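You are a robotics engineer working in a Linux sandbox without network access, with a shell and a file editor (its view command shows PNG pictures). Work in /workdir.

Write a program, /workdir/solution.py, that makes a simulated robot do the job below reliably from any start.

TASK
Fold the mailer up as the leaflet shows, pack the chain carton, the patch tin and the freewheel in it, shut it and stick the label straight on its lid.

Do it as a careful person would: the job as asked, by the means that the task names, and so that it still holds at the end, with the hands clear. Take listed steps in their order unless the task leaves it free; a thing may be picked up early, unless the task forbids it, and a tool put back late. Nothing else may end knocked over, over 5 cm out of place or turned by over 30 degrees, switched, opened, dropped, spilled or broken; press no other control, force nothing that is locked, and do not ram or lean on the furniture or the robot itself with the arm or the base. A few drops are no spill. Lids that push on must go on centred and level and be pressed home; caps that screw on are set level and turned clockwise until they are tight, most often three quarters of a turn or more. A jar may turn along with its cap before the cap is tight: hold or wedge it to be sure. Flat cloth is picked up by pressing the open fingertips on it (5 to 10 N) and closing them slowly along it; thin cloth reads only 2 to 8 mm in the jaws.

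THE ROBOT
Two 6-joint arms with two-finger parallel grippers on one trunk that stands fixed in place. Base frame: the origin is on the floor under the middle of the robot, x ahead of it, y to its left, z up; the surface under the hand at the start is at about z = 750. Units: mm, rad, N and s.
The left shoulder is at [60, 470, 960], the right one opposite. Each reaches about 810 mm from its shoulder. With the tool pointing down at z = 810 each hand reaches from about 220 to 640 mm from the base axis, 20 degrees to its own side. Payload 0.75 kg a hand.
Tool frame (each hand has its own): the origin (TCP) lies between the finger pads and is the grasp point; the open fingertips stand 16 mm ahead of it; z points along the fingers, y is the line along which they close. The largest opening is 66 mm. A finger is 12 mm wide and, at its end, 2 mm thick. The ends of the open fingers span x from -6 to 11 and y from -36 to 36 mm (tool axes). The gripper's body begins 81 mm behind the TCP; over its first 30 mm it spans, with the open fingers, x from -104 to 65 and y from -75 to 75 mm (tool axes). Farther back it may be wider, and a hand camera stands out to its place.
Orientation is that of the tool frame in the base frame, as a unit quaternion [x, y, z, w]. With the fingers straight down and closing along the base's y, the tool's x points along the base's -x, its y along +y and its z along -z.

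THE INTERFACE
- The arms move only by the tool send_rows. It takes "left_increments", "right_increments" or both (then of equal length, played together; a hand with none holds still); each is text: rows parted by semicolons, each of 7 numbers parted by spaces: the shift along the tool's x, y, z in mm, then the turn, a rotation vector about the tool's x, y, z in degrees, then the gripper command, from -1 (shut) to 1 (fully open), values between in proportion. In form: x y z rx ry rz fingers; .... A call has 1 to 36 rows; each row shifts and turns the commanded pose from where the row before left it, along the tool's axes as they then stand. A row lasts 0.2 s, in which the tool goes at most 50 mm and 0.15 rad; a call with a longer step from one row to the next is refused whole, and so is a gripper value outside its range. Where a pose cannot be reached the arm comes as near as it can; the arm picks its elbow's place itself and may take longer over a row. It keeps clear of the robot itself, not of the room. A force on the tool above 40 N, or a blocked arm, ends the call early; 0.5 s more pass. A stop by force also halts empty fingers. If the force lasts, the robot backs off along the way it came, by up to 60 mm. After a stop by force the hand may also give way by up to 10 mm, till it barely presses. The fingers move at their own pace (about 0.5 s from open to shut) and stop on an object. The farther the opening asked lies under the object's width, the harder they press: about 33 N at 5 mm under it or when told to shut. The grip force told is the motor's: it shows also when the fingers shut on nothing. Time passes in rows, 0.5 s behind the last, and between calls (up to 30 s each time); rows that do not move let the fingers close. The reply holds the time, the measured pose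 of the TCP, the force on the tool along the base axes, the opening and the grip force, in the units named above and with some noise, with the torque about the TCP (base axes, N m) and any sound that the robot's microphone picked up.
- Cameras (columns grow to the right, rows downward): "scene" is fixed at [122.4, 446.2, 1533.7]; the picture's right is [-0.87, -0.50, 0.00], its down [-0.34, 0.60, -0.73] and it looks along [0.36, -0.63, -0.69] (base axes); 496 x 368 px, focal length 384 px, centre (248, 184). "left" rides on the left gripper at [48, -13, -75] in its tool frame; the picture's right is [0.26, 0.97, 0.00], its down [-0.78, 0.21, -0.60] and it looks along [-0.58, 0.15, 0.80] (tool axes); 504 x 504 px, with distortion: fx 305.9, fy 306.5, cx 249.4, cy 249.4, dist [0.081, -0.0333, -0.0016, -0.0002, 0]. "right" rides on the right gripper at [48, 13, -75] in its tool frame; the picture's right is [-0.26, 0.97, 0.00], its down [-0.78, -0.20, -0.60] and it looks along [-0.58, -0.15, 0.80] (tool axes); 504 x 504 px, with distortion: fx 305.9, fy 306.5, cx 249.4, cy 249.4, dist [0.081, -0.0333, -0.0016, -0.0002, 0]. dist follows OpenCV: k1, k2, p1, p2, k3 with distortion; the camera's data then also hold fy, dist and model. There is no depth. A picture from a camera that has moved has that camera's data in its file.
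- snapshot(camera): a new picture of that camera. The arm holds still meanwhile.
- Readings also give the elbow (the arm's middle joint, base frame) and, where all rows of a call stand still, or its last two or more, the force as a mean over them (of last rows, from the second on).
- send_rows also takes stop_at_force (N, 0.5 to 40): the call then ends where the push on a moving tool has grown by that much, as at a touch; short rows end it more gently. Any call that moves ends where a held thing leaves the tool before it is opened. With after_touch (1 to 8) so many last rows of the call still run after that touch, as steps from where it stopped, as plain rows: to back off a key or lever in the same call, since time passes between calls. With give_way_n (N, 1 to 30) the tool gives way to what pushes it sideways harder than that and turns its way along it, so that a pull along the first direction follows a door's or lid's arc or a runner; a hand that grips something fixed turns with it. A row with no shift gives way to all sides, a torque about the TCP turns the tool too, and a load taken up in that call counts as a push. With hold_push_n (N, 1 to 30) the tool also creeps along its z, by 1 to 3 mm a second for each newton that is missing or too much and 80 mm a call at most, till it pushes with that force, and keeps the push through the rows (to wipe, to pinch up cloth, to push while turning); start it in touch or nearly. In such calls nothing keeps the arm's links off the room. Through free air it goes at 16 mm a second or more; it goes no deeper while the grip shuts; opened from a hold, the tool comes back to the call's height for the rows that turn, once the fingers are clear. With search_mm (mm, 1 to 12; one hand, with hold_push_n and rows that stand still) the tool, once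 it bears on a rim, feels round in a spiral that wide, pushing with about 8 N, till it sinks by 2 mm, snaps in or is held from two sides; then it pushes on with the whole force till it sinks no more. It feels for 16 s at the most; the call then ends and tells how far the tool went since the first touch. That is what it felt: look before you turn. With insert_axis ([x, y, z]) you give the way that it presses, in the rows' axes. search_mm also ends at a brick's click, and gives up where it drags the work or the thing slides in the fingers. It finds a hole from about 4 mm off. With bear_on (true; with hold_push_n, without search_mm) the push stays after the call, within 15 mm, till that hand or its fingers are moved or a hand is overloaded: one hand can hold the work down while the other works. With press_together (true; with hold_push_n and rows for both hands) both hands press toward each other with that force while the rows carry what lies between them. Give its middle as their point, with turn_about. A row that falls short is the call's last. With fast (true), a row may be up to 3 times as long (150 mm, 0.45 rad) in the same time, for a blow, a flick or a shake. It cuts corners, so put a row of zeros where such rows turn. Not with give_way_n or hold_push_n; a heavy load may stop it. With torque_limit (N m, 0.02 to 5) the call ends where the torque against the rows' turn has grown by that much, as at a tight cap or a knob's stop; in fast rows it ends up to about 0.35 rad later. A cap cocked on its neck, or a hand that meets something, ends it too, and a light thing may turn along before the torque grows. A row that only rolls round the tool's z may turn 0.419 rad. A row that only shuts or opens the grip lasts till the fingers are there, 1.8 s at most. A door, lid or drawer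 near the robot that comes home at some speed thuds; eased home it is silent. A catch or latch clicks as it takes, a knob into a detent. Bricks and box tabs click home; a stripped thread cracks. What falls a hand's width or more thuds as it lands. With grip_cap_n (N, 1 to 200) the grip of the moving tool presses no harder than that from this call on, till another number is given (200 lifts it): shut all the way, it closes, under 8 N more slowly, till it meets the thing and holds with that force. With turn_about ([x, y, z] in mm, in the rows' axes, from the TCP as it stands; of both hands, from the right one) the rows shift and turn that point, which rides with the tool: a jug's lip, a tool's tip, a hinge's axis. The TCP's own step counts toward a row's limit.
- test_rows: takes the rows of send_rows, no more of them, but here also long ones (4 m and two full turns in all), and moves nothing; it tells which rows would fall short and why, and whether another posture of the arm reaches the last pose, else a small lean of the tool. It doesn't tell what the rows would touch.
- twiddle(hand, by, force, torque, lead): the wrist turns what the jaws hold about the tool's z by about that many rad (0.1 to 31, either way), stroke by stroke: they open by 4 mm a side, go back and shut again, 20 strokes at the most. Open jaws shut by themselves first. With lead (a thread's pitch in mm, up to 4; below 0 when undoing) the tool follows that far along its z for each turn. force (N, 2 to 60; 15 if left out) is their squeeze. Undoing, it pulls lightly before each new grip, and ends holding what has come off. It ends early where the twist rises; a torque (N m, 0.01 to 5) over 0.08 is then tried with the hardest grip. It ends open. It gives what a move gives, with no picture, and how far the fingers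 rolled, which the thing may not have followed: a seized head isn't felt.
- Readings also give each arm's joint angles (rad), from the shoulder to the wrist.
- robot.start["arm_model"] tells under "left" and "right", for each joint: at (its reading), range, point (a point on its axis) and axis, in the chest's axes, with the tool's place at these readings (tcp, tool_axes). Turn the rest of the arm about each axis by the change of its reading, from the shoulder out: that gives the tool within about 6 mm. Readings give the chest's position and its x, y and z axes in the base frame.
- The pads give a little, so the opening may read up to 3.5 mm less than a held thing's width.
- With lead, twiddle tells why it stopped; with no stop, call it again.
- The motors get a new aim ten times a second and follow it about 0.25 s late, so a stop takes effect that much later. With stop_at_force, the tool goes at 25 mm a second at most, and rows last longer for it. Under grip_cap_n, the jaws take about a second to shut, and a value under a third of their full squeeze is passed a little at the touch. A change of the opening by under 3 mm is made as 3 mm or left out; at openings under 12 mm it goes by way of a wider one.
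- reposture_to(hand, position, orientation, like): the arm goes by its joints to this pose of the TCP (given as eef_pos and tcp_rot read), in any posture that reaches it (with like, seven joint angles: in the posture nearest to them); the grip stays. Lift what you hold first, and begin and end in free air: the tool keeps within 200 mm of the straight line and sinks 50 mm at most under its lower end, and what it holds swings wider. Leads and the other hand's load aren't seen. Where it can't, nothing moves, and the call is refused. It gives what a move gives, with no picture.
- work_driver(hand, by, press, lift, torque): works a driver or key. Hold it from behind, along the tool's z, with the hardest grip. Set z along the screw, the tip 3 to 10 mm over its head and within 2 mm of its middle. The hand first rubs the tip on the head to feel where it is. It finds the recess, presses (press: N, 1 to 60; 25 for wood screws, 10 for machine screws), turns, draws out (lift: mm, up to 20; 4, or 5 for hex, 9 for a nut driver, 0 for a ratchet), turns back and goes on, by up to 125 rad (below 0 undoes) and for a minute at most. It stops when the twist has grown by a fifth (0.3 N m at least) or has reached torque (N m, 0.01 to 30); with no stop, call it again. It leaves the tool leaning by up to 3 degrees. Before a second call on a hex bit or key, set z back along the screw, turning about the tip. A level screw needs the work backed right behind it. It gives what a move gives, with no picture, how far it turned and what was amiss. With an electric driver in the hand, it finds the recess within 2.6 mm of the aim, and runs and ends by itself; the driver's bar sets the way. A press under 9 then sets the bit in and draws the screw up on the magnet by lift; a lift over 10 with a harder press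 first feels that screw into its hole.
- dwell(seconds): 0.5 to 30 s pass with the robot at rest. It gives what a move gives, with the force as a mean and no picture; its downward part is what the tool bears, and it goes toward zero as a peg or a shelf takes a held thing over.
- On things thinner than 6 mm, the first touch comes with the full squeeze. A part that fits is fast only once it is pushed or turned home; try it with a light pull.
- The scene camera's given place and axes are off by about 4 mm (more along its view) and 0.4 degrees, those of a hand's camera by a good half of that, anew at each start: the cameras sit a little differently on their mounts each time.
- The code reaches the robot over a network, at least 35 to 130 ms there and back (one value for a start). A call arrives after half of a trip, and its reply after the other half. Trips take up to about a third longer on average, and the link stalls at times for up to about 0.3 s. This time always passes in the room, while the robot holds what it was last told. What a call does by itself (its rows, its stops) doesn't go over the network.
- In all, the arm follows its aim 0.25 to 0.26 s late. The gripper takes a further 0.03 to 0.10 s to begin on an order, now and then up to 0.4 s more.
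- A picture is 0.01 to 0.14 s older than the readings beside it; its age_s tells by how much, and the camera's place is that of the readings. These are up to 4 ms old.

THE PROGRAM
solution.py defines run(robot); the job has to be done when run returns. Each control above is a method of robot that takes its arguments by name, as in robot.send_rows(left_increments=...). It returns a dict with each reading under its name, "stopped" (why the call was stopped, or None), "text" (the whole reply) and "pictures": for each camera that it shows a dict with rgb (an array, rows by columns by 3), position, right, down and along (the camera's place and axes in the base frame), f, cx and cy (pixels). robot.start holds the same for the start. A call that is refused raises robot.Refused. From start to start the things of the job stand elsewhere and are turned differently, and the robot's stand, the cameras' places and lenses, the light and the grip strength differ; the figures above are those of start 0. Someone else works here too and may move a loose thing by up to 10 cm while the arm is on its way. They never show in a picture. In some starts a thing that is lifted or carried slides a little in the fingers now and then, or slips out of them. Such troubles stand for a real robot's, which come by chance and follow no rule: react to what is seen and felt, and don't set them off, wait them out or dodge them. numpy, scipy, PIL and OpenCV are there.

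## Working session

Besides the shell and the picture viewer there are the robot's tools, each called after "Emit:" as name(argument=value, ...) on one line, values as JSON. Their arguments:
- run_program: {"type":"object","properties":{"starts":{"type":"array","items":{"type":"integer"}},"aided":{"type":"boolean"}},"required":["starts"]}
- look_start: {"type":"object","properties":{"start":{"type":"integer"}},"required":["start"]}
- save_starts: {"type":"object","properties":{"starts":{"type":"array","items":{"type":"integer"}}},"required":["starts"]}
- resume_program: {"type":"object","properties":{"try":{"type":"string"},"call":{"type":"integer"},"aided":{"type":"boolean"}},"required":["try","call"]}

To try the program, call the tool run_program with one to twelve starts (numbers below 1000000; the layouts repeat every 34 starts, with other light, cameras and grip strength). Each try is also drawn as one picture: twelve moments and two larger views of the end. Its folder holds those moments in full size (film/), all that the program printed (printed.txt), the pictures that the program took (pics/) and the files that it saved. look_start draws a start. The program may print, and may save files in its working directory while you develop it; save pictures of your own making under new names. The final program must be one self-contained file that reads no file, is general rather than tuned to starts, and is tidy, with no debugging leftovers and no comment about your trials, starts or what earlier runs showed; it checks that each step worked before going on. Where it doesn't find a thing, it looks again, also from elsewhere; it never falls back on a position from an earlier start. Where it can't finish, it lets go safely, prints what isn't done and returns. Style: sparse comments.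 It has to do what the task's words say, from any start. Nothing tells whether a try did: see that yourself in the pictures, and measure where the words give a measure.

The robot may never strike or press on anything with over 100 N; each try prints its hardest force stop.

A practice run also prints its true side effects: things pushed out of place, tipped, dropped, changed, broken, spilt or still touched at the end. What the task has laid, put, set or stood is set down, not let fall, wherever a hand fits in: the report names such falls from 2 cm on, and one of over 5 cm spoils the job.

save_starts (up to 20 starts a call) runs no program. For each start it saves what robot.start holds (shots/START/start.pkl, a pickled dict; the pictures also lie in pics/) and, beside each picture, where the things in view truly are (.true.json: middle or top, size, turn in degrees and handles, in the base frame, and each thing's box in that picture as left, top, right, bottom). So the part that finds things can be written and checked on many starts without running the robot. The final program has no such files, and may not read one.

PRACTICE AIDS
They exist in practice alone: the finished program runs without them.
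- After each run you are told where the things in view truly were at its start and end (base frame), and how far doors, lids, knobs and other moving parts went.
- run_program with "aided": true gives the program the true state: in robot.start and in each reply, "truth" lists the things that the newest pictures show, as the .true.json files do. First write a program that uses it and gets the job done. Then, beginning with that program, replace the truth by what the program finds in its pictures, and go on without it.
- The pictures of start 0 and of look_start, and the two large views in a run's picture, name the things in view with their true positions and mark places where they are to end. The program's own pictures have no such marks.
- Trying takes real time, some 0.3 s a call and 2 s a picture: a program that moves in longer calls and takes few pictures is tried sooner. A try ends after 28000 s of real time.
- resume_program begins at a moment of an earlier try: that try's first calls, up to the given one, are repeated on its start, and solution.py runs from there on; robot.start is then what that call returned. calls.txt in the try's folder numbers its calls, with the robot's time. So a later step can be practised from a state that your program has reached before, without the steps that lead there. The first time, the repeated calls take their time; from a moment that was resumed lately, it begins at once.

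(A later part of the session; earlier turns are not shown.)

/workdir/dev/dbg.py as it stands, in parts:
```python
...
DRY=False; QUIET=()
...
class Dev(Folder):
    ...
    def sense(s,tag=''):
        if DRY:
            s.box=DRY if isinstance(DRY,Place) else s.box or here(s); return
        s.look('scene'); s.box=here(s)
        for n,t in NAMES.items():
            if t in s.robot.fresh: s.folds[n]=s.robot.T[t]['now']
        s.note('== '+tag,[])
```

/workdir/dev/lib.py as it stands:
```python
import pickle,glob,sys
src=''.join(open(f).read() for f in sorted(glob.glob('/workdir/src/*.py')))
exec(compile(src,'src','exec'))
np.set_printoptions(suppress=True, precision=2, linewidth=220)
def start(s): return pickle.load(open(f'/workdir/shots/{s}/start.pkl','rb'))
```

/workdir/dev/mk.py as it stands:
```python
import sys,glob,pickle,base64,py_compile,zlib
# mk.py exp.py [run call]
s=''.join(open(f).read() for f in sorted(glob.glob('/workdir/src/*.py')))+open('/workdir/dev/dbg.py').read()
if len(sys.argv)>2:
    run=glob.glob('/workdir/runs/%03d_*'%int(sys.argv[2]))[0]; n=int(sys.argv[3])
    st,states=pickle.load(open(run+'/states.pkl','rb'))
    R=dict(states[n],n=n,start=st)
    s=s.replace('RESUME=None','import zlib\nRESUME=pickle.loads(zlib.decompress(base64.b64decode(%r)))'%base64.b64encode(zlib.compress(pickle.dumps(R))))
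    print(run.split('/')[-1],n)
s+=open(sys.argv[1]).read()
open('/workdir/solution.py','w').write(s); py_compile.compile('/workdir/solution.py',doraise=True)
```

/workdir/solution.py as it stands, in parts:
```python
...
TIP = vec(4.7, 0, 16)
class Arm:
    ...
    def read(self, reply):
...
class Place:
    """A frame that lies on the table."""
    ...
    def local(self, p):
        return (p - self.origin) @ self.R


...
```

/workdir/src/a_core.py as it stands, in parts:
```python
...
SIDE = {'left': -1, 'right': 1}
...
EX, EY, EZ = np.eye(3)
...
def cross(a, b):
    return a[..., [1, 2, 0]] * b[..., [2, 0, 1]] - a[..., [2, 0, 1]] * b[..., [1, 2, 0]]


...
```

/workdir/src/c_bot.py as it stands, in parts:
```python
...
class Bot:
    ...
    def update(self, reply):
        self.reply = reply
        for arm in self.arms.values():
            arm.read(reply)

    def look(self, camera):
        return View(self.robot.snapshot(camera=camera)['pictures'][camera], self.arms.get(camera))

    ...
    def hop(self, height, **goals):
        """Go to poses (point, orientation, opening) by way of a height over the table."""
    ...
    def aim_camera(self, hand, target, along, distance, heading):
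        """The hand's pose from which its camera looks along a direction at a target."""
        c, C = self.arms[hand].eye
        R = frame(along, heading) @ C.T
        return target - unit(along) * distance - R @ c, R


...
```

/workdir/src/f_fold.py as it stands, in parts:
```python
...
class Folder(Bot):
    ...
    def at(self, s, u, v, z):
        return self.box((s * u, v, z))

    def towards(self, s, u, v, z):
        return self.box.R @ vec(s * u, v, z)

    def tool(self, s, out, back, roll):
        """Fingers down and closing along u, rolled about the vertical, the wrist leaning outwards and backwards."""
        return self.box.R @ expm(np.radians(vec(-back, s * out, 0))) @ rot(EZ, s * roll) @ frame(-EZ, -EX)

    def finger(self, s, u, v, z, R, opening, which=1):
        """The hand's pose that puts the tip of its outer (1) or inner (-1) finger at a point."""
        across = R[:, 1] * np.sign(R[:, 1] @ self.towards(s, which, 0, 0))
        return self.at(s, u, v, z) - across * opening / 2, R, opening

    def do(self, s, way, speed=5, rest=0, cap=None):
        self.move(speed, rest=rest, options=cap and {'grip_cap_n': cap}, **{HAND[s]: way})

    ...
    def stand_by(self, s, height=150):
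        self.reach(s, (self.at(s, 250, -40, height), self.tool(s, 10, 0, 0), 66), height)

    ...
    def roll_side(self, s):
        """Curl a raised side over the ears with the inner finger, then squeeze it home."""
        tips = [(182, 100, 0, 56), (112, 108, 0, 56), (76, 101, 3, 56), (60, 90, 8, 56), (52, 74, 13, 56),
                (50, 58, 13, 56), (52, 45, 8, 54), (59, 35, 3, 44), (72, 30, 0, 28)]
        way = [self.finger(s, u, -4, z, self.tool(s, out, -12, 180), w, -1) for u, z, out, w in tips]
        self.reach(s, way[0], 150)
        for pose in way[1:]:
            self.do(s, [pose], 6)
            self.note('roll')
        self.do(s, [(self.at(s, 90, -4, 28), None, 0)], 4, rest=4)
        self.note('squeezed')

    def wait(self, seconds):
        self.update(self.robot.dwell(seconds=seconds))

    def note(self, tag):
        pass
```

```bash
cd /workdir; cat > dev/hist.py <<'E'
# hist.py run a b side: angles of a side over the calls
import sys,glob,pickle
exec(open('/workdir/dev/lib.py').read())
run=glob.glob('/workdir/runs/%03d_*'%int(sys.argv[1]))[0]; L=pickle.load(open(run+'/log.pkl','rb')); np.set_printoptions(suppress=True,precision=0,linewidth=200)
side=sys.argv[4]; h=sys.argv[5] if len(sys.argv)>5 else side
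for n,name,k,r in L:
    if int(sys.argv[2])<=n<=int(sys.argv[3]) and 'left_eef_pos' in r:
        T={t['name']:t for t in r.get('truth',[])}
        if 'mailer' in T: pl=Place(*T['mailer']['centre'][:2],np.radians(T['mailer']['yaw']))
        a=[T.get('mailer %s %s'%(side,x),{}).get('now') for x in ('outer wall','wall top','inner wall')]
        R=Rot.from_quat(r[h+'_tcp_rot']).as_matrix()
        if any(x and abs(x)>1 for x in a): print(n,name[:4],a,pl.local(r[h+'_eef_pos']+R@TIP),'w%.0f'%r[h+'_gripper_width'],np.array(r[h+'_force'])@pl.R)
E
python3 dev/hist.py 50 0 999 right | head -30; echo; python3 dev/hist.py 57 0 280 right; python3 dev/hist.py 55 245 280 right; cat runs/050_start19/printed.txt | tail -12;  tail -22 runs/050_start19/solution.py
```

```text
183 send [-0.0, 8.0, 8.2] [198.   3.  19.] w51 [10. -0. -5.]
191 send [0.9, 8.7, 8.7] [198.   1.  25.] w51 [ 1.  6. -5.]
193 send [13.0, 44.5, 18.7] [167.   8.  39.] w16 [ 3. -2.  3.]
195 send [12.4, 50.0, 24.7] [162.   9.  39.] w2 [ 2. -3.  1.]
197 send [24.0, 44.0, 21.7] [157.   8.  51.] w2 [-2.  2. -8.]
199 send [38.7, 34.2, 18.2] [148.   9.  65.] w2 [-2. -0. -7.]
201 send [50.4, 26.7, 15.0] [138.  10.  77.] w2 [ 4. -5. -7.]
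203 send [60.1, 22.3, 11.7] [126.  11.  86.] w2 [ 5. -6. -8.]
205 send [71.6, 17.7, 7.9] [112.  10.  91.] w2 [ 8. -8. -8.]
207 send [83.8, 12.4, 3.7] [97.  9. 94.] w2 [13. -8. -7.]
208 dwel [84.6, 11.9, 3.6] [96. 10. 94.] w2 [ 9. -6. -5.]
210 send [45.8, 18.7, 6.8] [165.   8. 141.] w66 [-1.  0. -6.]
212 send [45.8, None, 6.8] [256. -32. 143.] w66 [-5.  7. -1.]

253 send [5.1, 13.0, 29.8] [183.   1.  41.] w44 [ 4.  1. -5.]
255 send [0.1, 1.4, 11.6] [206.  -2.  37.] w58 [-6.  7. -4.]
257 send [0.1, 1.4, 11.6] [206.   0.   2.] w58 [ 5. -6. 13.]
259 send [-0.0, 1.5, 11.7] [197.   1.   1.] w49 [10. -6.  8.]
261 send [14.5, 13.6, 30.2] [182.  -4.  45.] w6 [-4.  5.  0.]
263 send [5.4, 16.1, 67.3] [167.   1.  40.] w2 [ 7. -6.  3.]
265 send [6.1, 15.0, 67.9] [167.   1.  39.] w2 [ 5. -5.  2.]
267 send [82.6, 1.2, 18.4] [ 99.   4. 100.] w2 [12. -8.  2.]
268 dwel [83.5, 0.8, 17.7] [ 98.   4. 100.] w2 [ 9. -6.  3.]
270 send [45.2, 2.0, 28.0] [164.  -3. 142.] w66 [-1. -0. -5.]
272 send [None, 2.0, 28.1] [254. -46. 143.] w66 [-5.  7. -1.]
274 send [44.7, 2.0, 28.1] [254. -45. 143.] w66 [-3.  6. -2.]
277 send [44.7, 2.0, 28.1] [30. 18. 37.] w0 [-1.  0.  4.]
279 send [44.7, 2.0, 28.1] [29. 17. 14.] w0 [-2.  1.  3.]
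253 send [-0.0, 9.4, 9.5] [198.   1.  21.] w50 [ 9. -1. -5.]
261 send [-0.0, 8.8, 8.9] [198.  -2.  24.] w52 [ 3.  7. -3.]
263 send [-0.1, 11.8, 31.5] [179.   3.  41.] w66 [17. -8. 10.]
265 send [0.1, -1.0, 10.0] [179.   4.  41.] w0 [-1.  2.  0.]
270 send [None, -1.0, 10.0] [166.  -4. 144.] w66 [-1.  0. -6.]
272 send [None, None, 10.0] [252. -44. 144.] w66 [-6.  7. -1.]
274 send [0.1, -1.0, 10.0] [253. -44. 144.] w66 [-4.  6. -1.]
277 send [0.1, -1.0, 10.0] [32. 17. 37.] w0 [0. 1. 3.]
279 send [0.1, -1.0, 10.0] [33. 15. 14.] w0 [-2.  2.  3.]
181 closed r [199.3   3.8   5.6] e[3.7 3.8 2.2] F[12 -5 14] w51 [385 -30 751 y-91 t0] FW90 LFE-20 RBE102 RFE91 
183 pried r [196.7   3.6  23.3] e[ 5.3  3.7 -4.2] F[10  0 -5] w51 [385 -30 751 y-91 t0] FW90 LFE-20 RBE102 RFE91 RIW8 RWT8 
189 closed r [197.5   4.4   5.9] e[1.9 4.5 2.6] F[11 -6 11] w55 [385 -29 751 y-91 t0] FW90 LFE-20 RBE102 RFE91 
191 pried r [197.    3.7  30.4] e[ 4.3  3.7 -2. ] F[ 1  6 -5] w51 [385 -29 751 y-91 t0] FW90 LFE-20 RBE102 RFE91 RIW9 RWT9 
193 stood r [162.9   5.5  42.1] e[1.9 5.5 0.1] F[ 3 -2  3] w16 [385 -29 751 y-91 t0] FW90 LFE-20 RBE102 RFE91 RIW19 ROW13 RWT44 
197 side r [153.7   4.8  54.5] e[ 0.6  4.8 -2.9] F[-2  2 -8] w2 [385 -30 751 y-91 t0] FW90 LFE-20 RBE102 RFE91 RIW22 ROW24 RWT44 
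199 side r [144.5   3.3  68.4] e[-1.6  3.3 -3.4] F[-2  0 -7] w2 [384 -30 751 y-91 t0] FW89 LFE-20 RBE102 RFE91 RIW18 ROW39 RWT34 
201 side r [134.7   1.2  79.5] e[-1.1  1.2 -4.9] F[ 4 -5 -7] w2 [383 -30 752 y-92 t0] FW89 LFE-20 RBE102 RFE91 RIW15 ROW50 RWT27 
203 side r [124.1   1.1  88.1] e[ 1.3  1.1 -6.2] F[ 5 -6 -8] w2 [383 -31 753 y-92 t1] FW89 LFE-20 RBE102 RFE91 RIW12 ROW60 RWT22 
205 side r [109.9   1.6  93.4] e[ 2.4  1.6 -7.6] F[ 8 -8 -8] w2 [384 -31 754 y-92 t1] FW89 LFE-20 RBE102 RFE91 RIW8 ROW72 RWT18 
207 side r [95.1  2.3 95.7] e[ 4.1  2.3 -8.3] F[13 -8 -7] w2 [384 -31 754 y-91 t1] FW89 LFE-20 RBE102 RFE91 RIW4 ROW84 RWT12 
213 == side [383 -30 751 y-92 t0] FW89 LFE-20 RFE91 RIW7 ROW46 RWT19 

def tool(pl,du,dv,roll): return pl.R@expm(np.radians(vec(-dv,du,0)))@rot(EZ,roll)@frame(-EZ,-EX)
def hold(b,h,p,R,w=0,f=17,height=40):
    b.hop(height,**{h:(p+12*EZ,R,w)}); b.move(**{h:[(p,),(None,None,None,-f*EZ)]},speed=8)

NAMES={n:('mailer '+{'front':'front wall','back':'back wall','lid':'lid','flap':'tuck flap'}.get(n,n.replace('outer','outer wall').replace('inner','inner wall').replace('top','wall top').replace('wing','lid wing'))) for n in PANELS if n!='base'}
class Dev(Folder):
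    def note(s,tag,hands=None):
        s.robot.keep()
        if not DRY: say(s,s.box,tag,[h for h in HANDS if h==s.last] if hands is None else hands)
    def do(s,side,*a,**k):
        s.last=HAND[side]; Folder.do(s,side,*a,**k)
    def sense(s,tag=''):
        if DRY:
            s.box=s.box or here(s); return
        s.look('scene'); s.box=here(s)
        for n,t in NAMES.items():
            if t in s.robot.fresh: s.folds[n]=s.robot.T[t]['now']
        s.note('== '+tag,[])
@guarded
def run(b,robot,V):
    b.hold(-1,10,26); b.lift_side(1,85); b.stand_by(1,150); b.sense('side')
```

```bash
cd /workdir; ls runs/060_start19/pics runs/059_start19/pics; python3 - <<'E'
import cv2,glob,numpy as np
fs=sorted(glob.glob('runs/059_start19/pics/*right.png'))[:1]+sorted(glob.glob('runs/060_start19/pics/*right.png'))[-1:]
im=np.hstack([cv2.imread(f) for f in fs]); im=(255*(im/255.)**.6).astype(np.uint8)
cv2.imwrite('tmp/m.png',cv2.resize(im,None,fx=1.4,fy=1.4,interpolation=cv2.INTER_CUBIC))
E
```

```text
runs/059_start19/pics:
373_scene.json
373_scene.png
374_scene.json
374_scene.png
383_right.json
383_right.png
386_scene.json
386_scene.png
387_right.json
387_right.png

runs/060_start19/pics:
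409_scene.json
409_scene.png
410_right.json
410_right.png
```

View /workdir/tmp/m.png

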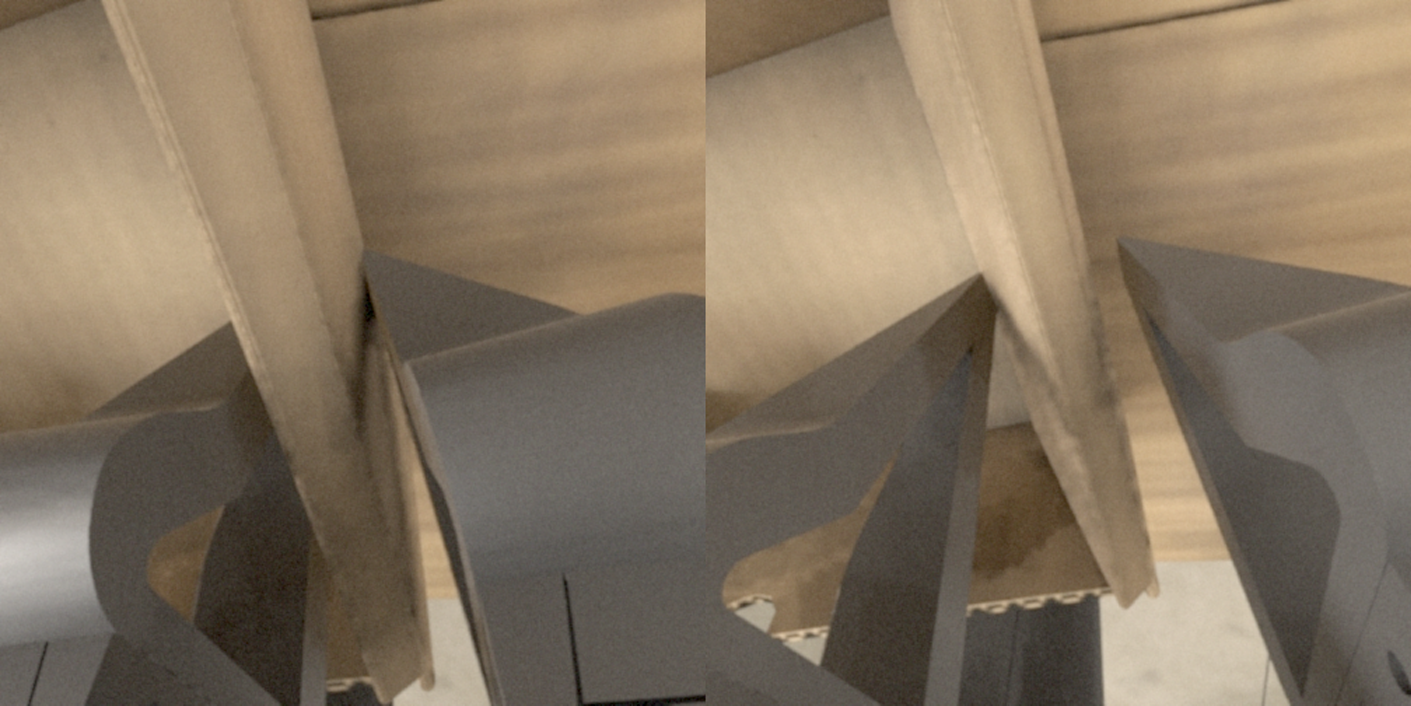

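```bash
cd /workdir; python3 - <<'E'
s=open('src/f_fold.py').read()
a=s.index("        tips = [(182, 100"); b=s.index("        way = [self.finger(s, u, -4")
s=s[:a]+"""        tips = [(182, 100, 8, 56), (120, 98, 8, 56), (100, 86, 10, 56), (88, 81, 10, 56), (79, 76, 10, 56), (74, 68, 10, 56),
                (71, 58, 10, 56), (69, 46, 6, 52), (69, 32, 3, 44), (76, 22, 0, 28)]
"""+s[b:]
s=s.replace("self.do(s, [(self.at(s, 90, -4, 28), None, 0)], 4, rest=4)","self.do(s, [(self.at(s, 90, -4, 20), None, 0)], 4, rest=4)")
open('src/f_fold.py','w').write(s)
E
cat > dev/e34.py <<'E'
QUIET=()
@guarded
def run(b,robot,V):
    b.sense(); b.folds['back']=90
    b.roll_side(1); b.sense()
    b.do(1,[(None,None,40)],4,rest=4); b.note('open')
E
python3 dev/mk.py dev/e34.py 58 298; python3 dev/dry.py
```

```text
058_start19 298
DRY b.roll_side(1); b.sense() | self.do(s, [pose], 6) -> r:rail|right inner -5
DRY b.roll_side(1); b.sense() | self.do(s, [(self.at(s, 90, -4, 20 -> r:rail|right inner -7
```

Emit:
resume_program(try="058_start19", call=298, aided=true)

```text
start 19: the program ran to its end; ended at 541 s after 26 calls; force stops 0; side effects: spares box left back ear is still touched; spares box right inner is still touched; picture: runs/061_start19/film.png
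truly, at the start (base frame, mm): mailer middle [372.0, -137.0, 751.0], turned -95.0 degrees; chain carton middle [560.0, 206.0, 759.0], turned 68.0 degrees; mailer inside top [376.0, -137.0, 753.0], turned -95.0 degrees; patch tin middle [429.0, 210.0, 758.0], turned 79.0 degrees; freewheel middle [348.0, 291.0, 758.0], turned 173.0 degrees; mailer left inner wall middle [390.0, 56.0, 751.0], turned to 0.0 degrees (shut 90.0, open 0.0); mailer left wall top middle [387.0, 22.0, 751.0], turned to 0.0 degrees (shut 90.0, open 0.0); mailer left outer wall middle [383.0, -13.0, 751.0], turned to -0.0 degrees (shut 90.0, open 0.0); mailer left front ear middle [296.0, -14.0, 751.0], turned to -0.0 degrees (shut 90.0, open 0.0); mailer front wall middle [284.0, -129.0, 751.0], turned to 0.0 degrees (shut 90.0, open 0.0); mailer right front ear middle [275.0, -243.0, 751.0], turned to -0.0 degrees (shut 90.0, open 0.0); mailer left back ear middle [469.0, -31.0, 751.0], turned to 0.0 degrees (shut 90.0, open 0.0); mailer right outer wall middle [360.0, -261.0, 751.0], turned to -0.0 degrees (shut 90.0, open 0.0); mailer back wall middle [460.0, -145.0, 751.0], turned to -0.0 degrees (shut 90.0, open 0.0); mailer right wall top middle [357.0, -296.0, 751.0], turned to 0.0 degrees (shut 90.0, open 0.0); mailer right back ear middle [447.0, -260.0, 751.0], turned to 0.0 degrees (shut 90.0, open 0.0)
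truly, at the end (base frame, mm): mailer middle [365.0, -5.0, 751.0], turned -82.0 degrees; chain carton middle [560.0, 206.0, 759.0], turned 68.0 degrees; mailer inside top [369.0, -4.0, 753.0], turned -82.0 degrees; patch tin middle [440.0, 252.0, 758.0], turned 64.0 degrees; freewheel middle [348.0, 291.0, 758.0], turned 173.0 degrees; label middle [484.0, -493.0, 825.0], turned -111.0 degrees; mailer right inner wall middle [376.0, -81.0, 793.0], turned to 120.9 degrees (shut 90.0, open 0.0); mailer right outer wall middle [378.0, -98.0, 783.0], turned to 89.4 degrees (shut 90.0, open 0.0); mailer left back ear middle [383.0, 89.0, 781.0], turned to 88.1 degrees (shut 90.0, open 0.0); mailer right wall top middle [378.0, -96.0, 818.0], turned to 33.1 degrees (shut 90.0, open 0.0); mailer left front ear middle [321.0, 80.0, 782.0], turned to 90.0 degrees (shut 90.0, open 0.0); mailer left outer wall middle [348.0, 119.0, 752.0], turned to 0.3 degrees (shut 90.0, open 0.0); mailer left wall top middle [343.0, 153.0, 752.0], turned to 0.1 degrees (shut 90.0, open 0.0); mailer left lid wing middle [404.0, 107.0, 870.0], turned to 0.7 degrees (shut 90.0, open 0.0); mailer front wall middle [309.0, -13.0, 783.0], turned to 89.7 degrees (shut 90.0, open 0.0); mailer back wall middle [420.0, 3.0, 783.0], turned to 91.5 degrees (shut 90.0, open 0.0)
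truly, parts that move: mailer left inner wall turns from 90 (shut) to 0 (open) degrees: 0 at the start, 0 to 0 on the way, 0 at the end; mailer left wall top turns from 90 (shut) to 0 (open) degrees: 0 at the start, 0 to 0.1 on the way, 0.1 at the end; mailer left outer wall turns from 90 (shut) to 0 (open) degrees: -0 at the start, -0 to 0.6 on the way, 0.3 at the end; mailer left front ear turns from 90 (shut) to 0 (open) degrees: -0 at the start, -0 to 90.1 on the way, 90 at the end; mailer front wall turns from 90 (shut) to 0 (open) degrees: 0 at the start, 0 to 89.7 on the way, 89.7 at the end; mailer right front ear turns from 90 (shut) to 0 (open) degrees: -0 at the start, -0 to 92.2 on the way, 90.1 at the end; mailer left back ear turns from 90 (shut) to 0 (open) degrees: 0 at the start, 0 to 89.2 on the way, 88.1 at the end; mailer right outer wall turns from 90 (shut) to 0 (open) degrees: -0 at the start, -0 to 90.5 on the way, 89.4 at the end
299 ==  [365 -3 751 y-83 t0] BW91 FW90 LBE88 LFE90 RIW28 
303 roll r [149.2  -2.3  95.4] e[1.5 1.3 1.2] F[ 6 -6  0] w56 [365 -3 751 y-83 t0] BW92 LBE89 LFE90 RFE92 RIW45 ROW57 
305 roll r [128.2  -0.8  83.3] e[0.6 2.7 2.1] F[ 5 -4  4] w55 [365 -3 751 y-83 t0] BW92 LBE89 LFE90 RFE92 RIW53 ROW71 
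307 roll r [115.3  -0.8  79.5] e[-0.3  2.6  3.3] F[ 7 -5  3] w56 [365 -3 751 y-83 t0] BW92 LBE89 LFE90 RFE92 RIW61 ROW78 
309 roll r [105.5  -0.7  75.5] e[-1.1  2.8  4.3] F[ 7 -6  4] w56 [365 -3 751 y-83 t0] BW92 LBE89 LFE90 RFE92 RIW66 RLW-2 ROW84 
311 roll r [101.   -1.   68.5] e[-0.6  2.5  5.3] F[ 7 -6  6] w56 [365 -3 751 y-83 t0] BW92 LBE89 LFE90 RFE92 RIW81 RLW-3 ROW86 
313 roll r [95.9 -0.5 58.1] e[-2.6  3.   4.9] F[ 5 -4  5] w56 [365 -3 751 y-83 t0] BW92 LBE89 LFE90 RFE92 RIW102 RLW-3 ROW89 
315 roll r [92.3 -1.5 45.9] e[-2.6  2.3  2.6] F[ 6 -5  4] w52 [365 -3 751 y-83 t0] BW92 FW90 LBE89 LFE90 RFE92 RIW122 RLW-3 ROW88 
317 roll r [88.6 -1.3 34.4] e[-2.4  2.6  3.5] F[ 5 -6  5] w44 [365 -3 751 y-83 t0] BW92 FW90 LBE89 LFE90 RFE90 RIW136 RLW-3 ROW90 
319 roll r [84.8 -2.  27.3] e[-5.2  2.   5.3] F[ 4 -5  6] w29 [365 -5 751 y-83 t0] BW92 FW90 LBE88 LFE90 RFE90 RIW138 ROW90 
321 squeezed r [89.6 -0.8 26. ] e[-0.4  3.2  6. ] F[ 7 -4 10] w14 [365 -5 751 y-82 t0] BW92 FW90 LBE88 LFE90 RFE90 RIW129 RLW-4 ROW90 
322 ==  [365 -5 751 y-82 t0] BW92 FW90 LBE88 LFE90 RFE90 RIW129 RLW-4 ROW90 
324 open r [85.  -1.4 23.5] e[-3.   3.9  3.5] F[-1  2  3] w41 [365 -5 751 y-82 t0] BW92 FW90 LBE88 LFE90 RFE90 RIW121 RLW-3 ROW89
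```

```bash
cd /workdir; tail -3 runs/050_start19/calls.txt; cat > dev/e34.py <<'E'
QUIET=()
@guarded
def run(b,robot,V):
    b.sense(); b.folds.update({'right outer':46,'right top':19,'right inner':7})
    if DRY: b.folds.update({'right outer':0,'right top':0,'right inner':0})
    b.roll_side(1); b.sense()
    b.do(1,[(None,None,40)],4,rest=4); b.note('open')
E
python3 dev/mk.py dev/e34.py 50 213; python3 dev/dry.py
```

```text
211 351.6 s test_rows
212 353.5 s send_rows
213 353.6 s snapshot
050_start19 213
```

Emit:
resume_program(try="050_start19", call=213, aided=true)

```text
start 19: the program ran to its end; ended at 376 s after 26 calls; force stops 0; side effects: spares box is still touched; spares box right inner is still touched; picture: runs/062_start19/film.png
truly, at the start (base frame, mm): mailer middle [372.0, -137.0, 751.0], turned -95.0 degrees; chain carton middle [560.0, 206.0, 759.0], turned 68.0 degrees; mailer inside top [376.0, -137.0, 753.0], turned -95.0 degrees; patch tin middle [429.0, 210.0, 758.0], turned 79.0 degrees; freewheel middle [348.0, 291.0, 758.0], turned 173.0 degrees; mailer left inner wall middle [390.0, 56.0, 751.0], turned to 0.0 degrees (shut 90.0, open 0.0); mailer left wall top middle [387.0, 22.0, 751.0], turned to 0.0 degrees (shut 90.0, open 0.0); mailer left outer wall middle [383.0, -13.0, 751.0], turned to -0.0 degrees (shut 90.0, open 0.0); mailer left front ear middle [296.0, -14.0, 751.0], turned to -0.0 degrees (shut 90.0, open 0.0); mailer front wall middle [284.0, -129.0, 751.0], turned to 0.0 degrees (shut 90.0, open 0.0); mailer right front ear middle [275.0, -243.0, 751.0], turned to -0.0 degrees (shut 90.0, open 0.0); mailer left back ear middle [469.0, -31.0, 751.0], turned to 0.0 degrees (shut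 90.0, open 0.0); mailer right outer wall middle [360.0, -261.0, 751.0], turned to -0.0 degrees (shut 90.0, open 0.0); mailer back wall middle [460.0, -145.0, 751.0], turned to -0.0 degrees (shut 90.0, open 0.0); mailer right wall top middle [357.0, -296.0, 751.0], turned to 0.0 degrees (shut 90.0, open 0.0); mailer right back ear middle [447.0, -260.0, 751.0], turned to 0.0 degrees (shut 90.0, open 0.0)
truly, at the end (base frame, mm): mailer middle [383.0, -30.0, 751.0], turned -92.0 degrees; chain carton middle [560.0, 206.0, 759.0], turned 68.0 degrees; mailer inside top [387.0, -30.0, 753.0], turned -92.0 degrees; patch tin middle [436.0, 233.0, 758.0], turned 74.0 degrees; freewheel middle [348.0, 291.0, 758.0], turned 173.0 degrees; label middle [484.0, -493.0, 825.0], turned -111.0 degrees; mailer right outer wall middle [381.0, -124.0, 783.0], turned to 88.8 degrees (shut 90.0, open 0.0); mailer right inner wall middle [381.0, -103.0, 787.0], turned to 59.0 degrees (shut 90.0, open 0.0); mailer right wall top middle [381.0, -121.0, 814.0], turned to 93.3 degrees (shut 90.0, open 0.0); mailer back wall middle [472.0, -33.0, 752.0], turned to 0.0 degrees (shut 90.0, open 0.0); mailer front wall middle [327.0, -29.0, 783.0], turned to 89.4 degrees (shut 90.0, open 0.0); mailer left outer wall middle [387.0, 95.0, 752.0], turned to 0.7 degrees (shut 90.0, open 0.0); mailer left back ear middle [473.0, 82.0, 752.0], turned to 1.3 degrees (shut 90.0, open 0.0); mailer left front ear middle [322.0, 85.0, 782.0], turned to -19.7 degrees (shut 90.0, open 0.0); mailer left wall top middle [388.0, 129.0, 752.0], turned to 0.2 degrees (shut 90.0, open 0.0); mailer lid middle [558.0, -35.0, 752.0], turned to -0.0 degrees (shut 90.0, open 0.0)
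truly, parts that move: mailer left inner wall turns from 90 (shut) to 0 (open) degrees: 0 at the start, 0 to 0.1 on the way, 0.1 at the end; mailer left wall top turns from 90 (shut) to 0 (open) degrees: 0 at the start, 0 to 0.4 on the way, 0.2 at the end; mailer left outer wall turns from 90 (shut) to 0 (open) degrees: -0 at the start, -0.1 to 1.4 on the way, 0.7 at the end; mailer left front ear turns from 90 (shut) to 0 (open) degrees: -0 at the start, -40 to 0.2 on the way, -19.7 at the end; mailer front wall turns from 90 (shut) to 0 (open) degrees: 0 at the start, 0 to 149.8 on the way, 89.4 at the end; mailer right front ear turns from 90 (shut) to 0 (open) degrees: -0 at the start, -43.6 to 152.9 on the way, 89.4 at the end; mailer left back ear turns from 90 (shut) to 0 (open) degrees: 0 at the start, 0 to 1.3 on the way, 1.3 at the end; mailer right outer wall turns from 90 (shut) to 0 (open) degrees: -0 at the start, -0 to 90.5 on the way, 88.8 at the end
214 ==  [383 -30 751 y-92 t0] FW89 LFE-20 RBE102 RFE91 RIW7 ROW46 
218 roll r [146.3  -1.6  96.9] e[-1.4  1.9  2.8] F[ 7 -5  0] w56 [384 -30 751 y-92 t0] FW89 LFE-20 RBE102 RFE91 RIW14 ROW60 RWT33 
220 roll r [126.6  -1.2  84.3] e[-1.   2.3  3.1] F[ 6 -5  3] w56 [384 -30 751 y-92 t0] FW89 LFE-20 RBE102 RFE91 RIW13 ROW76 RWT32 
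222 roll r [114.4  -1.2  80.1] e[-1.1  2.3  3.9] F[ 6 -3  4] w56 [384 -30 751 y-92 t0] FW89 LFE-20 RBE102 RFE91 RIW12 ROW86 RWT32 
224 roll r [106.6  -0.6  74. ] e[0.  2.9 2.8] F[ 8 -7  4] w55 [384 -30 751 y-92 t0] FW89 LFE-20 RBE102 RFE91 RIW15 ROW90 RWT45 
226 roll r [100.9   0.1  67.8] e[-0.6  3.6  4.6] F[ 9 -4  5] w56 [384 -30 751 y-92 t0] FW89 LFE-20 RBE102 RFE91 RIW18 ROW90 RWT64 
228 roll r [96.3  0.8 58.8] e[-2.2  4.3  5.6] F[ 6 -4  5] w56 [384 -30 751 y-92 t0] FW89 LFE-20 RBE102 RFE91 RIW18 ROW90 RWT86 
230 roll r [91.5  0.4 50.6] e[-3.3  4.1  7.3] F[ 7 -4  5] w53 [384 -30 751 y-92 t0] FW89 LFE-20 RBE102 RFE91 RIW22 ROW90 RWT100 
232 roll r [87.1 -0.6 37.4] e[-3.9  3.2  6.6] F[ 6 -4  4] w45 [384 -30 751 y-92 t0] FW89 LFE-20 RBE102 RFE90 RIW43 ROW90 RWT100 
234 roll r [85.5 -1.5 28.2] e[-4.5  2.5  6.2] F[ 4 -4  5] w29 [384 -30 751 y-92 t0] FW89 LFE-20 RBE102 RFE90 RIW60 ROW90 RWT99 
236 squeezed r [84.9 -1.7 28.4] e[-5.1  2.3  8.4] F[ 7 -5 10] w20 [383 -30 751 y-92 t0] FW89 LFE-20 RBE102 RFE90 RIW67 ROW89 RWT95 
237 ==  [383 -30 751 y-92 t0] FW89 LFE-20 RBE102 RFE90 RIW67 ROW89 RWT95 
239 open r [84.8 -0.6 26. ] e[-5.2  3.4  6. ] F[-1  0  4] w40 [383 -30 751 y-92 t0] FW89 LFE-20 RBE102 RFE89 RIW59 ROW89 RWT93
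```

```bash
cd /workdir; python3 dev/hist.py 62 213 999 right
```

```text
213 star [45.8, None, 6.8] [256. -32. 143.] w66 [-5.  8.  0.]
216 send [45.8, 18.7, 6.8] [213.  -1.  93.] w56 [-0.  1.  3.]
218 send [59.5, 32.6, 13.6] [149.   1.  93.] w56 [ 7. -5.  0.]
220 send [76.3, 32.2, 12.7] [129.   1.  80.] w56 [ 6. -5.  3.]
222 send [86.5, 32.1, 12.4] [117.   1.  76.] w56 [ 6. -3.  4.]
224 send [90.5, 44.6, 15.3] [109.   1.  70.] w55 [ 8. -7.  4.]
226 send [90.5, 63.9, 18.1] [103.   2.  63.] w56 [ 9. -4.  5.]
228 send [90.4, 86.3, 18.0] [98.  3. 54.] w56 [ 6. -4.  5.]
230 send [90.4, 99.9, 22.1] [94.  3. 47.] w53 [ 7. -4.  5.]
232 send [90.4, 100.3, 42.9] [89.  3. 34.] w45 [ 6. -4.  4.]
234 send [90.1, 99.3, 60.0] [88.  2. 26.] w29 [ 4. -4.  5.]
236 send [89.1, 94.9, 67.3] [87.  3. 26.] w20 [ 7. -5. 10.]
239 send [88.8, 93.3, 59.0] [87.  4. 23.] w40 [-1.  0.  4.]
```

```bash
cd /workdir; cat > dev/e34.py <<'E'
QUIET=()
@guarded
def run(b,robot,V):
    R=b.tool(1,0,-12,180)
    b.do(1,[(b.at(1,86,-4,18),R,40)],4,rest=1); b.note('a')
    for u,z,w in ((85,19,30),(86,21,24),(88,23,18),(89,25,13),(90,26,9),(90,26,0)):
        b.do(1,[(b.at(1,u,-4,z),R,w)],4,rest=2); b.note('sq')
    b.do(1,[(None,None,40)],4,rest=4); b.note('open'); b.look('right')
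E
python3 dev/mk.py dev/e34.py 62 239
```

```text
062_start19 239
```

Emit:
resume_program(try="062_start19", call=239, aided=true)

```text
start 19: the program ran to its end; ended at 388 s after 17 calls; force stops 0; side effects: none; picture: runs/063_start19/film.png
truly, at the start (base frame, mm): mailer middle [372.0, -137.0, 751.0], turned -95.0 degrees; chain carton middle [560.0, 206.0, 759.0], turned 68.0 degrees; mailer inside top [376.0, -137.0, 753.0], turned -95.0 degrees; patch tin middle [429.0, 210.0, 758.0], turned 79.0 degrees; freewheel middle [348.0, 291.0, 758.0], turned 173.0 degrees; mailer left inner wall middle [390.0, 56.0, 751.0], turned to 0.0 degrees (shut 90.0, open 0.0); mailer left wall top middle [387.0, 22.0, 751.0], turned to 0.0 degrees (shut 90.0, open 0.0); mailer left outer wall middle [383.0, -13.0, 751.0], turned to -0.0 degrees (shut 90.0, open 0.0); mailer left front ear middle [296.0, -14.0, 751.0], turned to -0.0 degrees (shut 90.0, open 0.0); mailer front wall middle [284.0, -129.0, 751.0], turned to 0.0 degrees (shut 90.0, open 0.0); mailer right front ear middle [275.0, -243.0, 751.0], turned to -0.0 degrees (shut 90.0, open 0.0); mailer left back ear middle [469.0, -31.0, 751.0], turned to 0.0 degrees (shut 90.0, open 0.0); mailer right outer wall middle [360.0, -261.0, 751.0], turned to -0.0 degrees (shut 90.0, open 0.0); mailer back wall middle [460.0, -145.0, 751.0], turned to -0.0 degrees (shut 90.0, open 0.0); mailer right wall top middle [357.0, -296.0, 751.0], turned to 0.0 degrees (shut 90.0, open 0.0); mailer right back ear middle [447.0, -260.0, 751.0], turned to 0.0 degrees (shut 90.0, open 0.0)
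truly, at the end (base frame, mm): mailer middle [384.0, -30.0, 751.0], turned -92.0 degrees; chain carton middle [560.0, 206.0, 759.0], turned 68.0 degrees; mailer inside top [388.0, -31.0, 753.0], turned -92.0 degrees; patch tin middle [436.0, 233.0, 758.0], turned 74.0 degrees; freewheel middle [348.0, 291.0, 758.0], turned 173.0 degrees; label middle [484.0, -493.0, 825.0], turned -111.0 degrees; mailer right inner wall middle [381.0, -117.0, 786.0], turned to 109.3 degrees (shut 90.0, open 0.0); mailer right outer wall middle [381.0, -124.0, 783.0], turned to 89.8 degrees (shut 90.0, open 0.0); mailer right front ear middle [349.0, -120.0, 782.0], turned to 89.5 degrees (shut 90.0, open 0.0); mailer right wall top middle [381.0, -121.0, 816.0], turned to 69.4 degrees (shut 90.0, open 0.0); mailer back wall middle [472.0, -33.0, 752.0], turned to 0.0 degrees (shut 90.0, open 0.0); mailer front wall middle [327.0, -29.0, 783.0], turned to 89.2 degrees (shut 90.0, open 0.0); mailer left outer wall middle [388.0, 94.0, 752.0], turned to 0.5 degrees (shut 90.0, open 0.0); mailer left back ear middle [474.0, 82.0, 752.0], turned to 1.3 degrees (shut 90.0, open 0.0); mailer left front ear middle [322.0, 85.0, 782.0], turned to -19.7 degrees (shut 90.0, open 0.0); mailer lid middle [558.0, -36.0, 752.0], turned to -0.0 degrees (shut 90.0, open 0.0)
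truly, parts that move: mailer left inner wall turns from 90 (shut) to 0 (open) degrees: 0 at the start, 0 to 0 on the way, 0 at the end; mailer left wall top turns from 90 (shut) to 0 (open) degrees: 0 at the start, 0 to 0 on the way, 0 at the end; mailer left outer wall turns from 90 (shut) to 0 (open) degrees: -0 at the start, -0 to 0.8 on the way, 0.5 at the end; mailer left front ear turns from 90 (shut) to 0 (open) degrees: -0 at the start, -19.8 to -0 on the way, -19.7 at the end; mailer front wall turns from 90 (shut) to 0 (open) degrees: 0 at the start, 0 to 89.4 on the way, 89.2 at the end; mailer right front ear turns from 90 (shut) to 0 (open) degrees: -0 at the start, -0 to 91.1 on the way, 89.5 at the end; mailer left back ear turns from 90 (shut) to 0 (open) degrees: 0 at the start, 0 to 1.3 on the way, 1.3 at the end; mailer right outer wall turns from 90 (shut) to 0 (open) degrees: -0 at the start, -0 to 90.5 on the way, 89.8 at the end
241 a r [83.7 -1.3 21.8] e[-2.3  2.7  3.8] F[ 7 -4  3] w40 [383 -30 751 y-92 t0] FW89 LFE-20 RFE89 RIW58 ROW89 RWT96 
243 sq r [81.7 -2.1 22.7] e[-3.3  1.9  3.7] F[ 6 -3  3] w30 [383 -30 751 y-92 t0] FW89 LFE-20 RFE89 RIW59 ROW89 RWT97 
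245 sq r [83.2 -2.6 23.2] e[-2.8  1.4  2.2] F[-10   6  -5] w25 [383 -30 751 y-92 t0] FW89 LFE-20 RFE90 RIW62 ROW89 RWT98 
247 sq r [85.7 -2.7 25. ] e[-2.3  1.3  2. ] F[-12   8  -7] w20 [383 -30 751 y-92 t0] FW89 LFE-20 RFE89 RIW80 ROW89 RWT86 
249 sq r [87.6 -2.9 26.7] e[-1.4  1.1  1.7] F[-13   7  -7] w15 [383 -30 751 y-92 t0] FW89 LFE-20 RFE90 RIW96 ROW89 RWT75 
251 sq r [90.4 -3.2 27.6] e[0. 0. 0.] F[ 5 -2  0] w10 [384 -30 751 y-92 t0] FW89 LFE-20 RFE90 RIW109 ROW90 RWT69 
253 sq r [90.5 -3.  27.3] e[0.5 1.  1.3] F[-3  3  8] w8 [384 -30 751 y-92 t0] FW89 LFE-20 RFE90 RIW109 ROW90 RWT71 
255 open r [90.3 -4.2 25.7] e[ 0.3 -0.2 -0.3] F[-3  2  0] w40 [384 -30 751 y-92 t0] FW89 LFE-20 RFE90 RIW109 ROW90 RWT69
```

```bash
cd /workdir; python3 - <<'E'
import pickle
L=pickle.load(open('runs/063_start19/log.pkl','rb'))
for n,name,k,r in L:
    if name=='send_rows':
        print(n,[l for l in r['text'].split('\n') if not l.startswith(('left','right','chest','clock'))], [x for x in r if not x.startswith(('left','right','chest','clock'))], round(r['right_grasp_force']))
E
cat > dev/e34.py <<'E'
QUIET=()
@guarded
def run(b,robot,V):
    R=b.tool(1,0,-12,180)
    b.do(1,[(b.at(1,90,-4,95),R,40),(None,None,0)],10,rest=2); b.note('a')
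    b.do(1,[(b.at(1,88,-4,70),R,0)],5,rest=2); b.note('a')
    for f in (10,20,30,40,50):
        b.do(1,[(None,None,None,-f*EZ)],4,rest=3); b.note('pushed %d'%f); print(b.reply.get('sound'),end=' ')
    b.do(1,[(None,None,None,0*EZ),(b.at(1,88,-4,100),)],8,rest=2); b.note('off')
    b.wait(5); b.note('off'); b.sense()
    p,R=b.aim_camera('right',b.at(1,85,0,5),b.towards(1,.55,0,-1),170,b.towards(1,0,-1,0))
    b.hop(120,right=(p,R,66)); b.look('right')
E
python3 dev/mk.py dev/e34.py 63 255; python3 dev/dry.py
```

```text
241 [] ['stopped', 'text', 'truth', 'pictures'] 0
243 [] ['stopped', 'text', 'truth', 'pictures'] 0
245 [] ['stopped', 'text', 'truth', 'pictures'] 1
247 [] ['stopped', 'text', 'truth', 'pictures'] 6
249 [] ['stopped', 'text', 'truth', 'pictures'] 9
251 ['stopped in row 3 (right hand): the held thing left the tool; the commanded pose is now the measured one'] ['stopped', 'text', 'stopped in row 3 (right hand)', 'truth', 'pictures'] 1
253 [] ['stopped', 'text', 'truth', 'pictures'] 18
255 [] ['stopped', 'text', 'truth', 'pictures'] 0
063_start19 255
DRY b.hop(120,right=(p,R,66)); b | b.hop(120,right=(p,R,66)); b.look( -> l:rail|r:f- -1 l:rail|r:cam 3 l:rail|r:rail 7
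```

```bash
cd /workdir; sed -i 's/^    p,R=b.aim_camera/    b.stand_by(-1,150); p,R=b.aim_camera/' dev/e34.py; python3 dev/mk.py dev/e34.py 63 255; python3 dev/dry.py
```

```text
063_start19 255
```

Emit:
resume_program(try="063_start19", call=255, aided=true)

```text
start 19: the program ran to its end; ended at 402 s after 14 calls; force stops 1, the hardest at 42 N; side effects: spares box right roll is still touched; picture: runs/064_start19/film.png
truly, at the start (base frame, mm): mailer middle [372.0, -137.0, 751.0], turned -95.0 degrees; chain carton middle [560.0, 206.0, 759.0], turned 68.0 degrees; mailer inside top [376.0, -137.0, 753.0], turned -95.0 degrees; patch tin middle [429.0, 210.0, 758.0], turned 79.0 degrees; freewheel middle [348.0, 291.0, 758.0], turned 173.0 degrees; mailer left inner wall middle [390.0, 56.0, 751.0], turned to 0.0 degrees (shut 90.0, open 0.0); mailer left wall top middle [387.0, 22.0, 751.0], turned to 0.0 degrees (shut 90.0, open 0.0); mailer left outer wall middle [383.0, -13.0, 751.0], turned to -0.0 degrees (shut 90.0, open 0.0); mailer left front ear middle [296.0, -14.0, 751.0], turned to -0.0 degrees (shut 90.0, open 0.0); mailer front wall middle [284.0, -129.0, 751.0], turned to 0.0 degrees (shut 90.0, open 0.0); mailer right front ear middle [275.0, -243.0, 751.0], turned to -0.0 degrees (shut 90.0, open 0.0); mailer left back ear middle [469.0, -31.0, 751.0], turned to 0.0 degrees (shut 90.0, open 0.0); mailer right outer wall middle [360.0, -261.0, 751.0], turned to -0.0 degrees (shut 90.0, open 0.0); mailer back wall middle [460.0, -145.0, 751.0], turned to -0.0 degrees (shut 90.0, open 0.0); mailer right wall top middle [357.0, -296.0, 751.0], turned to 0.0 degrees (shut 90.0, open 0.0); mailer right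 back ear middle [447.0, -260.0, 751.0], turned to 0.0 degrees (shut 90.0, open 0.0)
truly, at the end (base frame, mm): mailer middle [384.0, -31.0, 752.0], turned -92.0 degrees; chain carton middle [560.0, 206.0, 759.0], turned 68.0 degrees; mailer inside top [388.0, -31.0, 753.0], turned -92.0 degrees; patch tin middle [436.0, 233.0, 758.0], turned 74.0 degrees; freewheel middle [348.0, 291.0, 758.0], turned 173.0 degrees; mailer right wall top middle [381.0, -121.0, 816.0], turned to 69.6 degrees (shut 90.0, open 0.0); mailer right inner wall middle [381.0, -117.0, 786.0], turned to 108.8 degrees (shut 90.0, open 0.0); mailer right outer wall middle [381.0, -124.0, 783.0], turned to 89.8 degrees (shut 90.0, open 0.0); mailer back wall middle [472.0, -33.0, 752.0], turned to -0.0 degrees (shut 90.0, open 0.0); mailer front wall middle [327.0, -29.0, 783.0], turned to 89.2 degrees (shut 90.0, open 0.0); mailer left outer wall middle [387.0, 94.0, 752.0], turned to 0.5 degrees (shut 90.0, open 0.0); mailer left back ear middle [474.0, 82.0, 752.0], turned to 1.2 degrees (shut 90.0, open 0.0); mailer left front ear middle [322.0, 85.0, 782.0], turned to -19.7 degrees (shut 90.0, open 0.0); mailer lid middle [558.0, -36.0, 752.0], turned to -0.0 degrees (shut 90.0, open 0.0); mailer left lid wing middle [562.0, 69.0, 752.0], turned to 1.1 degrees (shut 90.0, open 0.0); mailer left inner wall middle [390.0, 163.0, 753.0], turned to 0.0 degrees (shut 90.0, open 0.0)
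truly, parts that move: mailer left inner wall turns from 90 (shut) to 0 (open) degrees: 0 at the start, 0 to 0 on the way, 0 at the end; mailer left wall top turns from 90 (shut) to 0 (open) degrees: 0 at the start, 0 to 0 on the way, 0 at the end; mailer left outer wall turns from 90 (shut) to 0 (open) degrees: -0 at the start, -0 to 0.7 on the way, 0.5 at the end; mailer left front ear turns from 90 (shut) to 0 (open) degrees: -0 at the start, -19.7 to -0 on the way, -19.7 at the end; mailer front wall turns from 90 (shut) to 0 (open) degrees: 0 at the start, 0 to 89.4 on the way, 89.2 at the end; mailer right front ear turns from 90 (shut) to 0 (open) degrees: -0 at the start, -0 to -0 on the way, -0 at the end; mailer left back ear turns from 90 (shut) to 0 (open) degrees: 0 at the start, 0 to 1.3 on the way, 1.2 at the end; mailer right outer wall turns from 90 (shut) to 0 (open) degrees: -0 at the start, -0 to 90.2 on the way, 89.8 at the end
257 a r [88.  -4.1 95. ] e[-2.  -0.1  0. ] F[-2  3 -4] w0 [384 -30 751 y-92 t0] FW89 LFE-20 RIW109 ROW90 RWT69 
259 a r [87.7 -3.3 70.9] e[-0.3  0.7  0.9] F[-1  0  4] w0 [384 -30 751 y-92 t0] FW89 LFE-20 RIW109 ROW90 RWT69 
261 pushed 10 r [87.8 -3.3 70. ] e[-0.2  0.7 -0. ] F[-2  2 13] w0 [384 -30 751 y-92 t0] FW89 LFE-20 RIW109 ROW90 RWT70 
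None 263 pushed 20 r [88.  -3.2 69.9] e[-0.   0.8 -0.1] F[-7  5 22] w0 [384 -30 751 y-92 t0] FW89 LFE-20 RIW108 ROW90 RWT70 
None 265 pushed 30 r [88.3 -3.  69.8] e[ 0.3  1.  -0.2] F[-2  3 26] w0 [384 -31 752 y-92 t0] FW89 LFE-20 RIW109 ROW90 RWT70 
None 267 pushed 40 r [88.8 -3.  69.8] e[ 0.8  1.  -0.2] F[-3  6 32] w0 [384 -31 752 y-92 t0] FW89 LFE-20 RIW108 ROW90 RWT70 
None FAILED stopped in row 3 (right hand): the force on the tool passed its limit at 42 N (the readings are from after the stop); the commanded pose is now the measured one
```

```bash
cd /workdir; python3 dev/hist.py 63 0 999 right; cat > dev/e34.py <<'E'
QUIET=()
@guarded
def run(b,robot,V):
    R=b.tool(1,0,-12,180)
    b.do(1,[(b.at(1,90,-4,110),R,40)],10,rest=2); b.note('a')
    b.stand_by(-1,150); b.stand_by(1,150); b.sense()
    for h,s,t,d,hd in (('left',1,(87,20,5),(1,0,-.9),(0,0,-1)),('left',1,(87,40,25),(.5,-1,-.8),(0,0,-1)),('right',1,(90,56,30),(0,-1,-.7),(0,0,-1))):
        for sg in (1,-1):
            try:
                p,R=b.aim_camera(h,b.at(s,*t),b.towards(s,*d),165,sg*b.towards(s,*hd))
                b.hop(140,**{h:(p,R,66)}); b.look(h); b.stand_by(SIDE[h],150); print('DRY ok',h,t,sg); break
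            except Failed as e: print('DRY',e)
E
python3 dev/mk.py dev/e34.py 63 255; python3 dev/dry.py
```

```text
239 star [88.8, 93.3, 59.0] [87.  4. 23.] w40 [-2.  1.  4.]
241 send [88.9, 95.6, 57.9] [86.  4. 19.] w40 [ 7. -4.  3.]
243 send [89.0, 97.0, 59.0] [84.  3. 20.] w30 [ 6. -3.  3.]
245 send [89.4, 98.4, 62.0] [86.  2. 21.] w25 [-10.   6.  -5.]
247 send [89.0, 85.8, 80.1] [88.  2. 22.] w20 [-12.   8.  -7.]
249 send [89.2, 75.1, 96.2] [90.  2. 24.] w15 [-13.   7.  -7.]
251 send [89.9, 69.3, 109.3] [93.  1. 25.] w10 [ 5. -2.  0.]
253 send [90.2, 71.1, 109.1] [93.  1. 25.] w8 [-3.  3.  8.]
255 send [89.8, 69.4, 109.3] [93. -0. 23.] w40 [-3.  2.  0.]
063_start19 255
DRY ok left (87, 20, 5) 1
DRY the left hand cannot reach [463. -97. 890.]
DRY the left hand cannot reach [482. -89. 890.]
DRY the right hand cannot reach [ 483. -121.  890.]
DRY the right hand cannot reach [ 503. -120.  890.]
DRY b.hop(140,**{h:(p,R,66)}); b | b.hop(140,**{h:(p,R,66)}); b.look( -> l:d405|table -49 l:d405|base -25 l:d405|left outer -22
DRY b.hop(140,**{h:(p,R,66)}); b | self.reach(s, (self.at(s, 250, -40 -> l:d405|table -49 l:d405|base -22 l:d405|left outer -20
```

```bash
cd /workdir; python3 - <<'E'
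s=open('dev/e34.py').read()
a=s.index("    for h,s,t,d,hd")
s=s[:a]+"""    for h,s,t,d,hd in (('left',1,(87,20,5),(1,0,-1.),(0,0,1)),('left',1,(87,-10,25),(.45,-.75,-1),(0,0,1)),('right',1,(90,56,30),(0,-.7,-1),(0,0,1))):
            try:
                p,R=b.aim_camera(h,b.at(s,*t),b.towards(s,*d),175,b.towards(s,*hd)*-1 if 0 else np.cross(b.towards(s,*d),np.cross(EZ,b.towards(s,*d)))*SG)
                b.hop(140,**{h:(p,R,66)}); b.look(h); b.stand_by(SIDE[h],150); print('DRY ok',h,t)
            except Failed as e: print('DRY',e)
SG=1
"""
open('dev/e34.py','w').write(s)
E
python3 dev/mk.py dev/e34.py 63 255; python3 dev/dry.py
```

```text
063_start19 255
DRY the left hand cannot reach [407. -49. 890.]
DRY the left hand cannot reach [429. -83. 890.]
DRY ok right (90, 56, 30)
```

```bash
cd /workdir; sed -i "s/(('left',1,(87,20,5),(1,0,-1.),(0,0,1)),('left',1,(87,-10,25),(.45,-.75,-1),(0,0,1)),/(('right',1,(87,10,5),(.75,0,-1.),(0,0,1)),/" dev/e34.py;  python3 dev/mk.py dev/e34.py 63 255; python3 dev/dry.py
```

```text
063_start19 255
DRY ok right (87, 10, 5)
DRY ok right (90, 56, 30)
```

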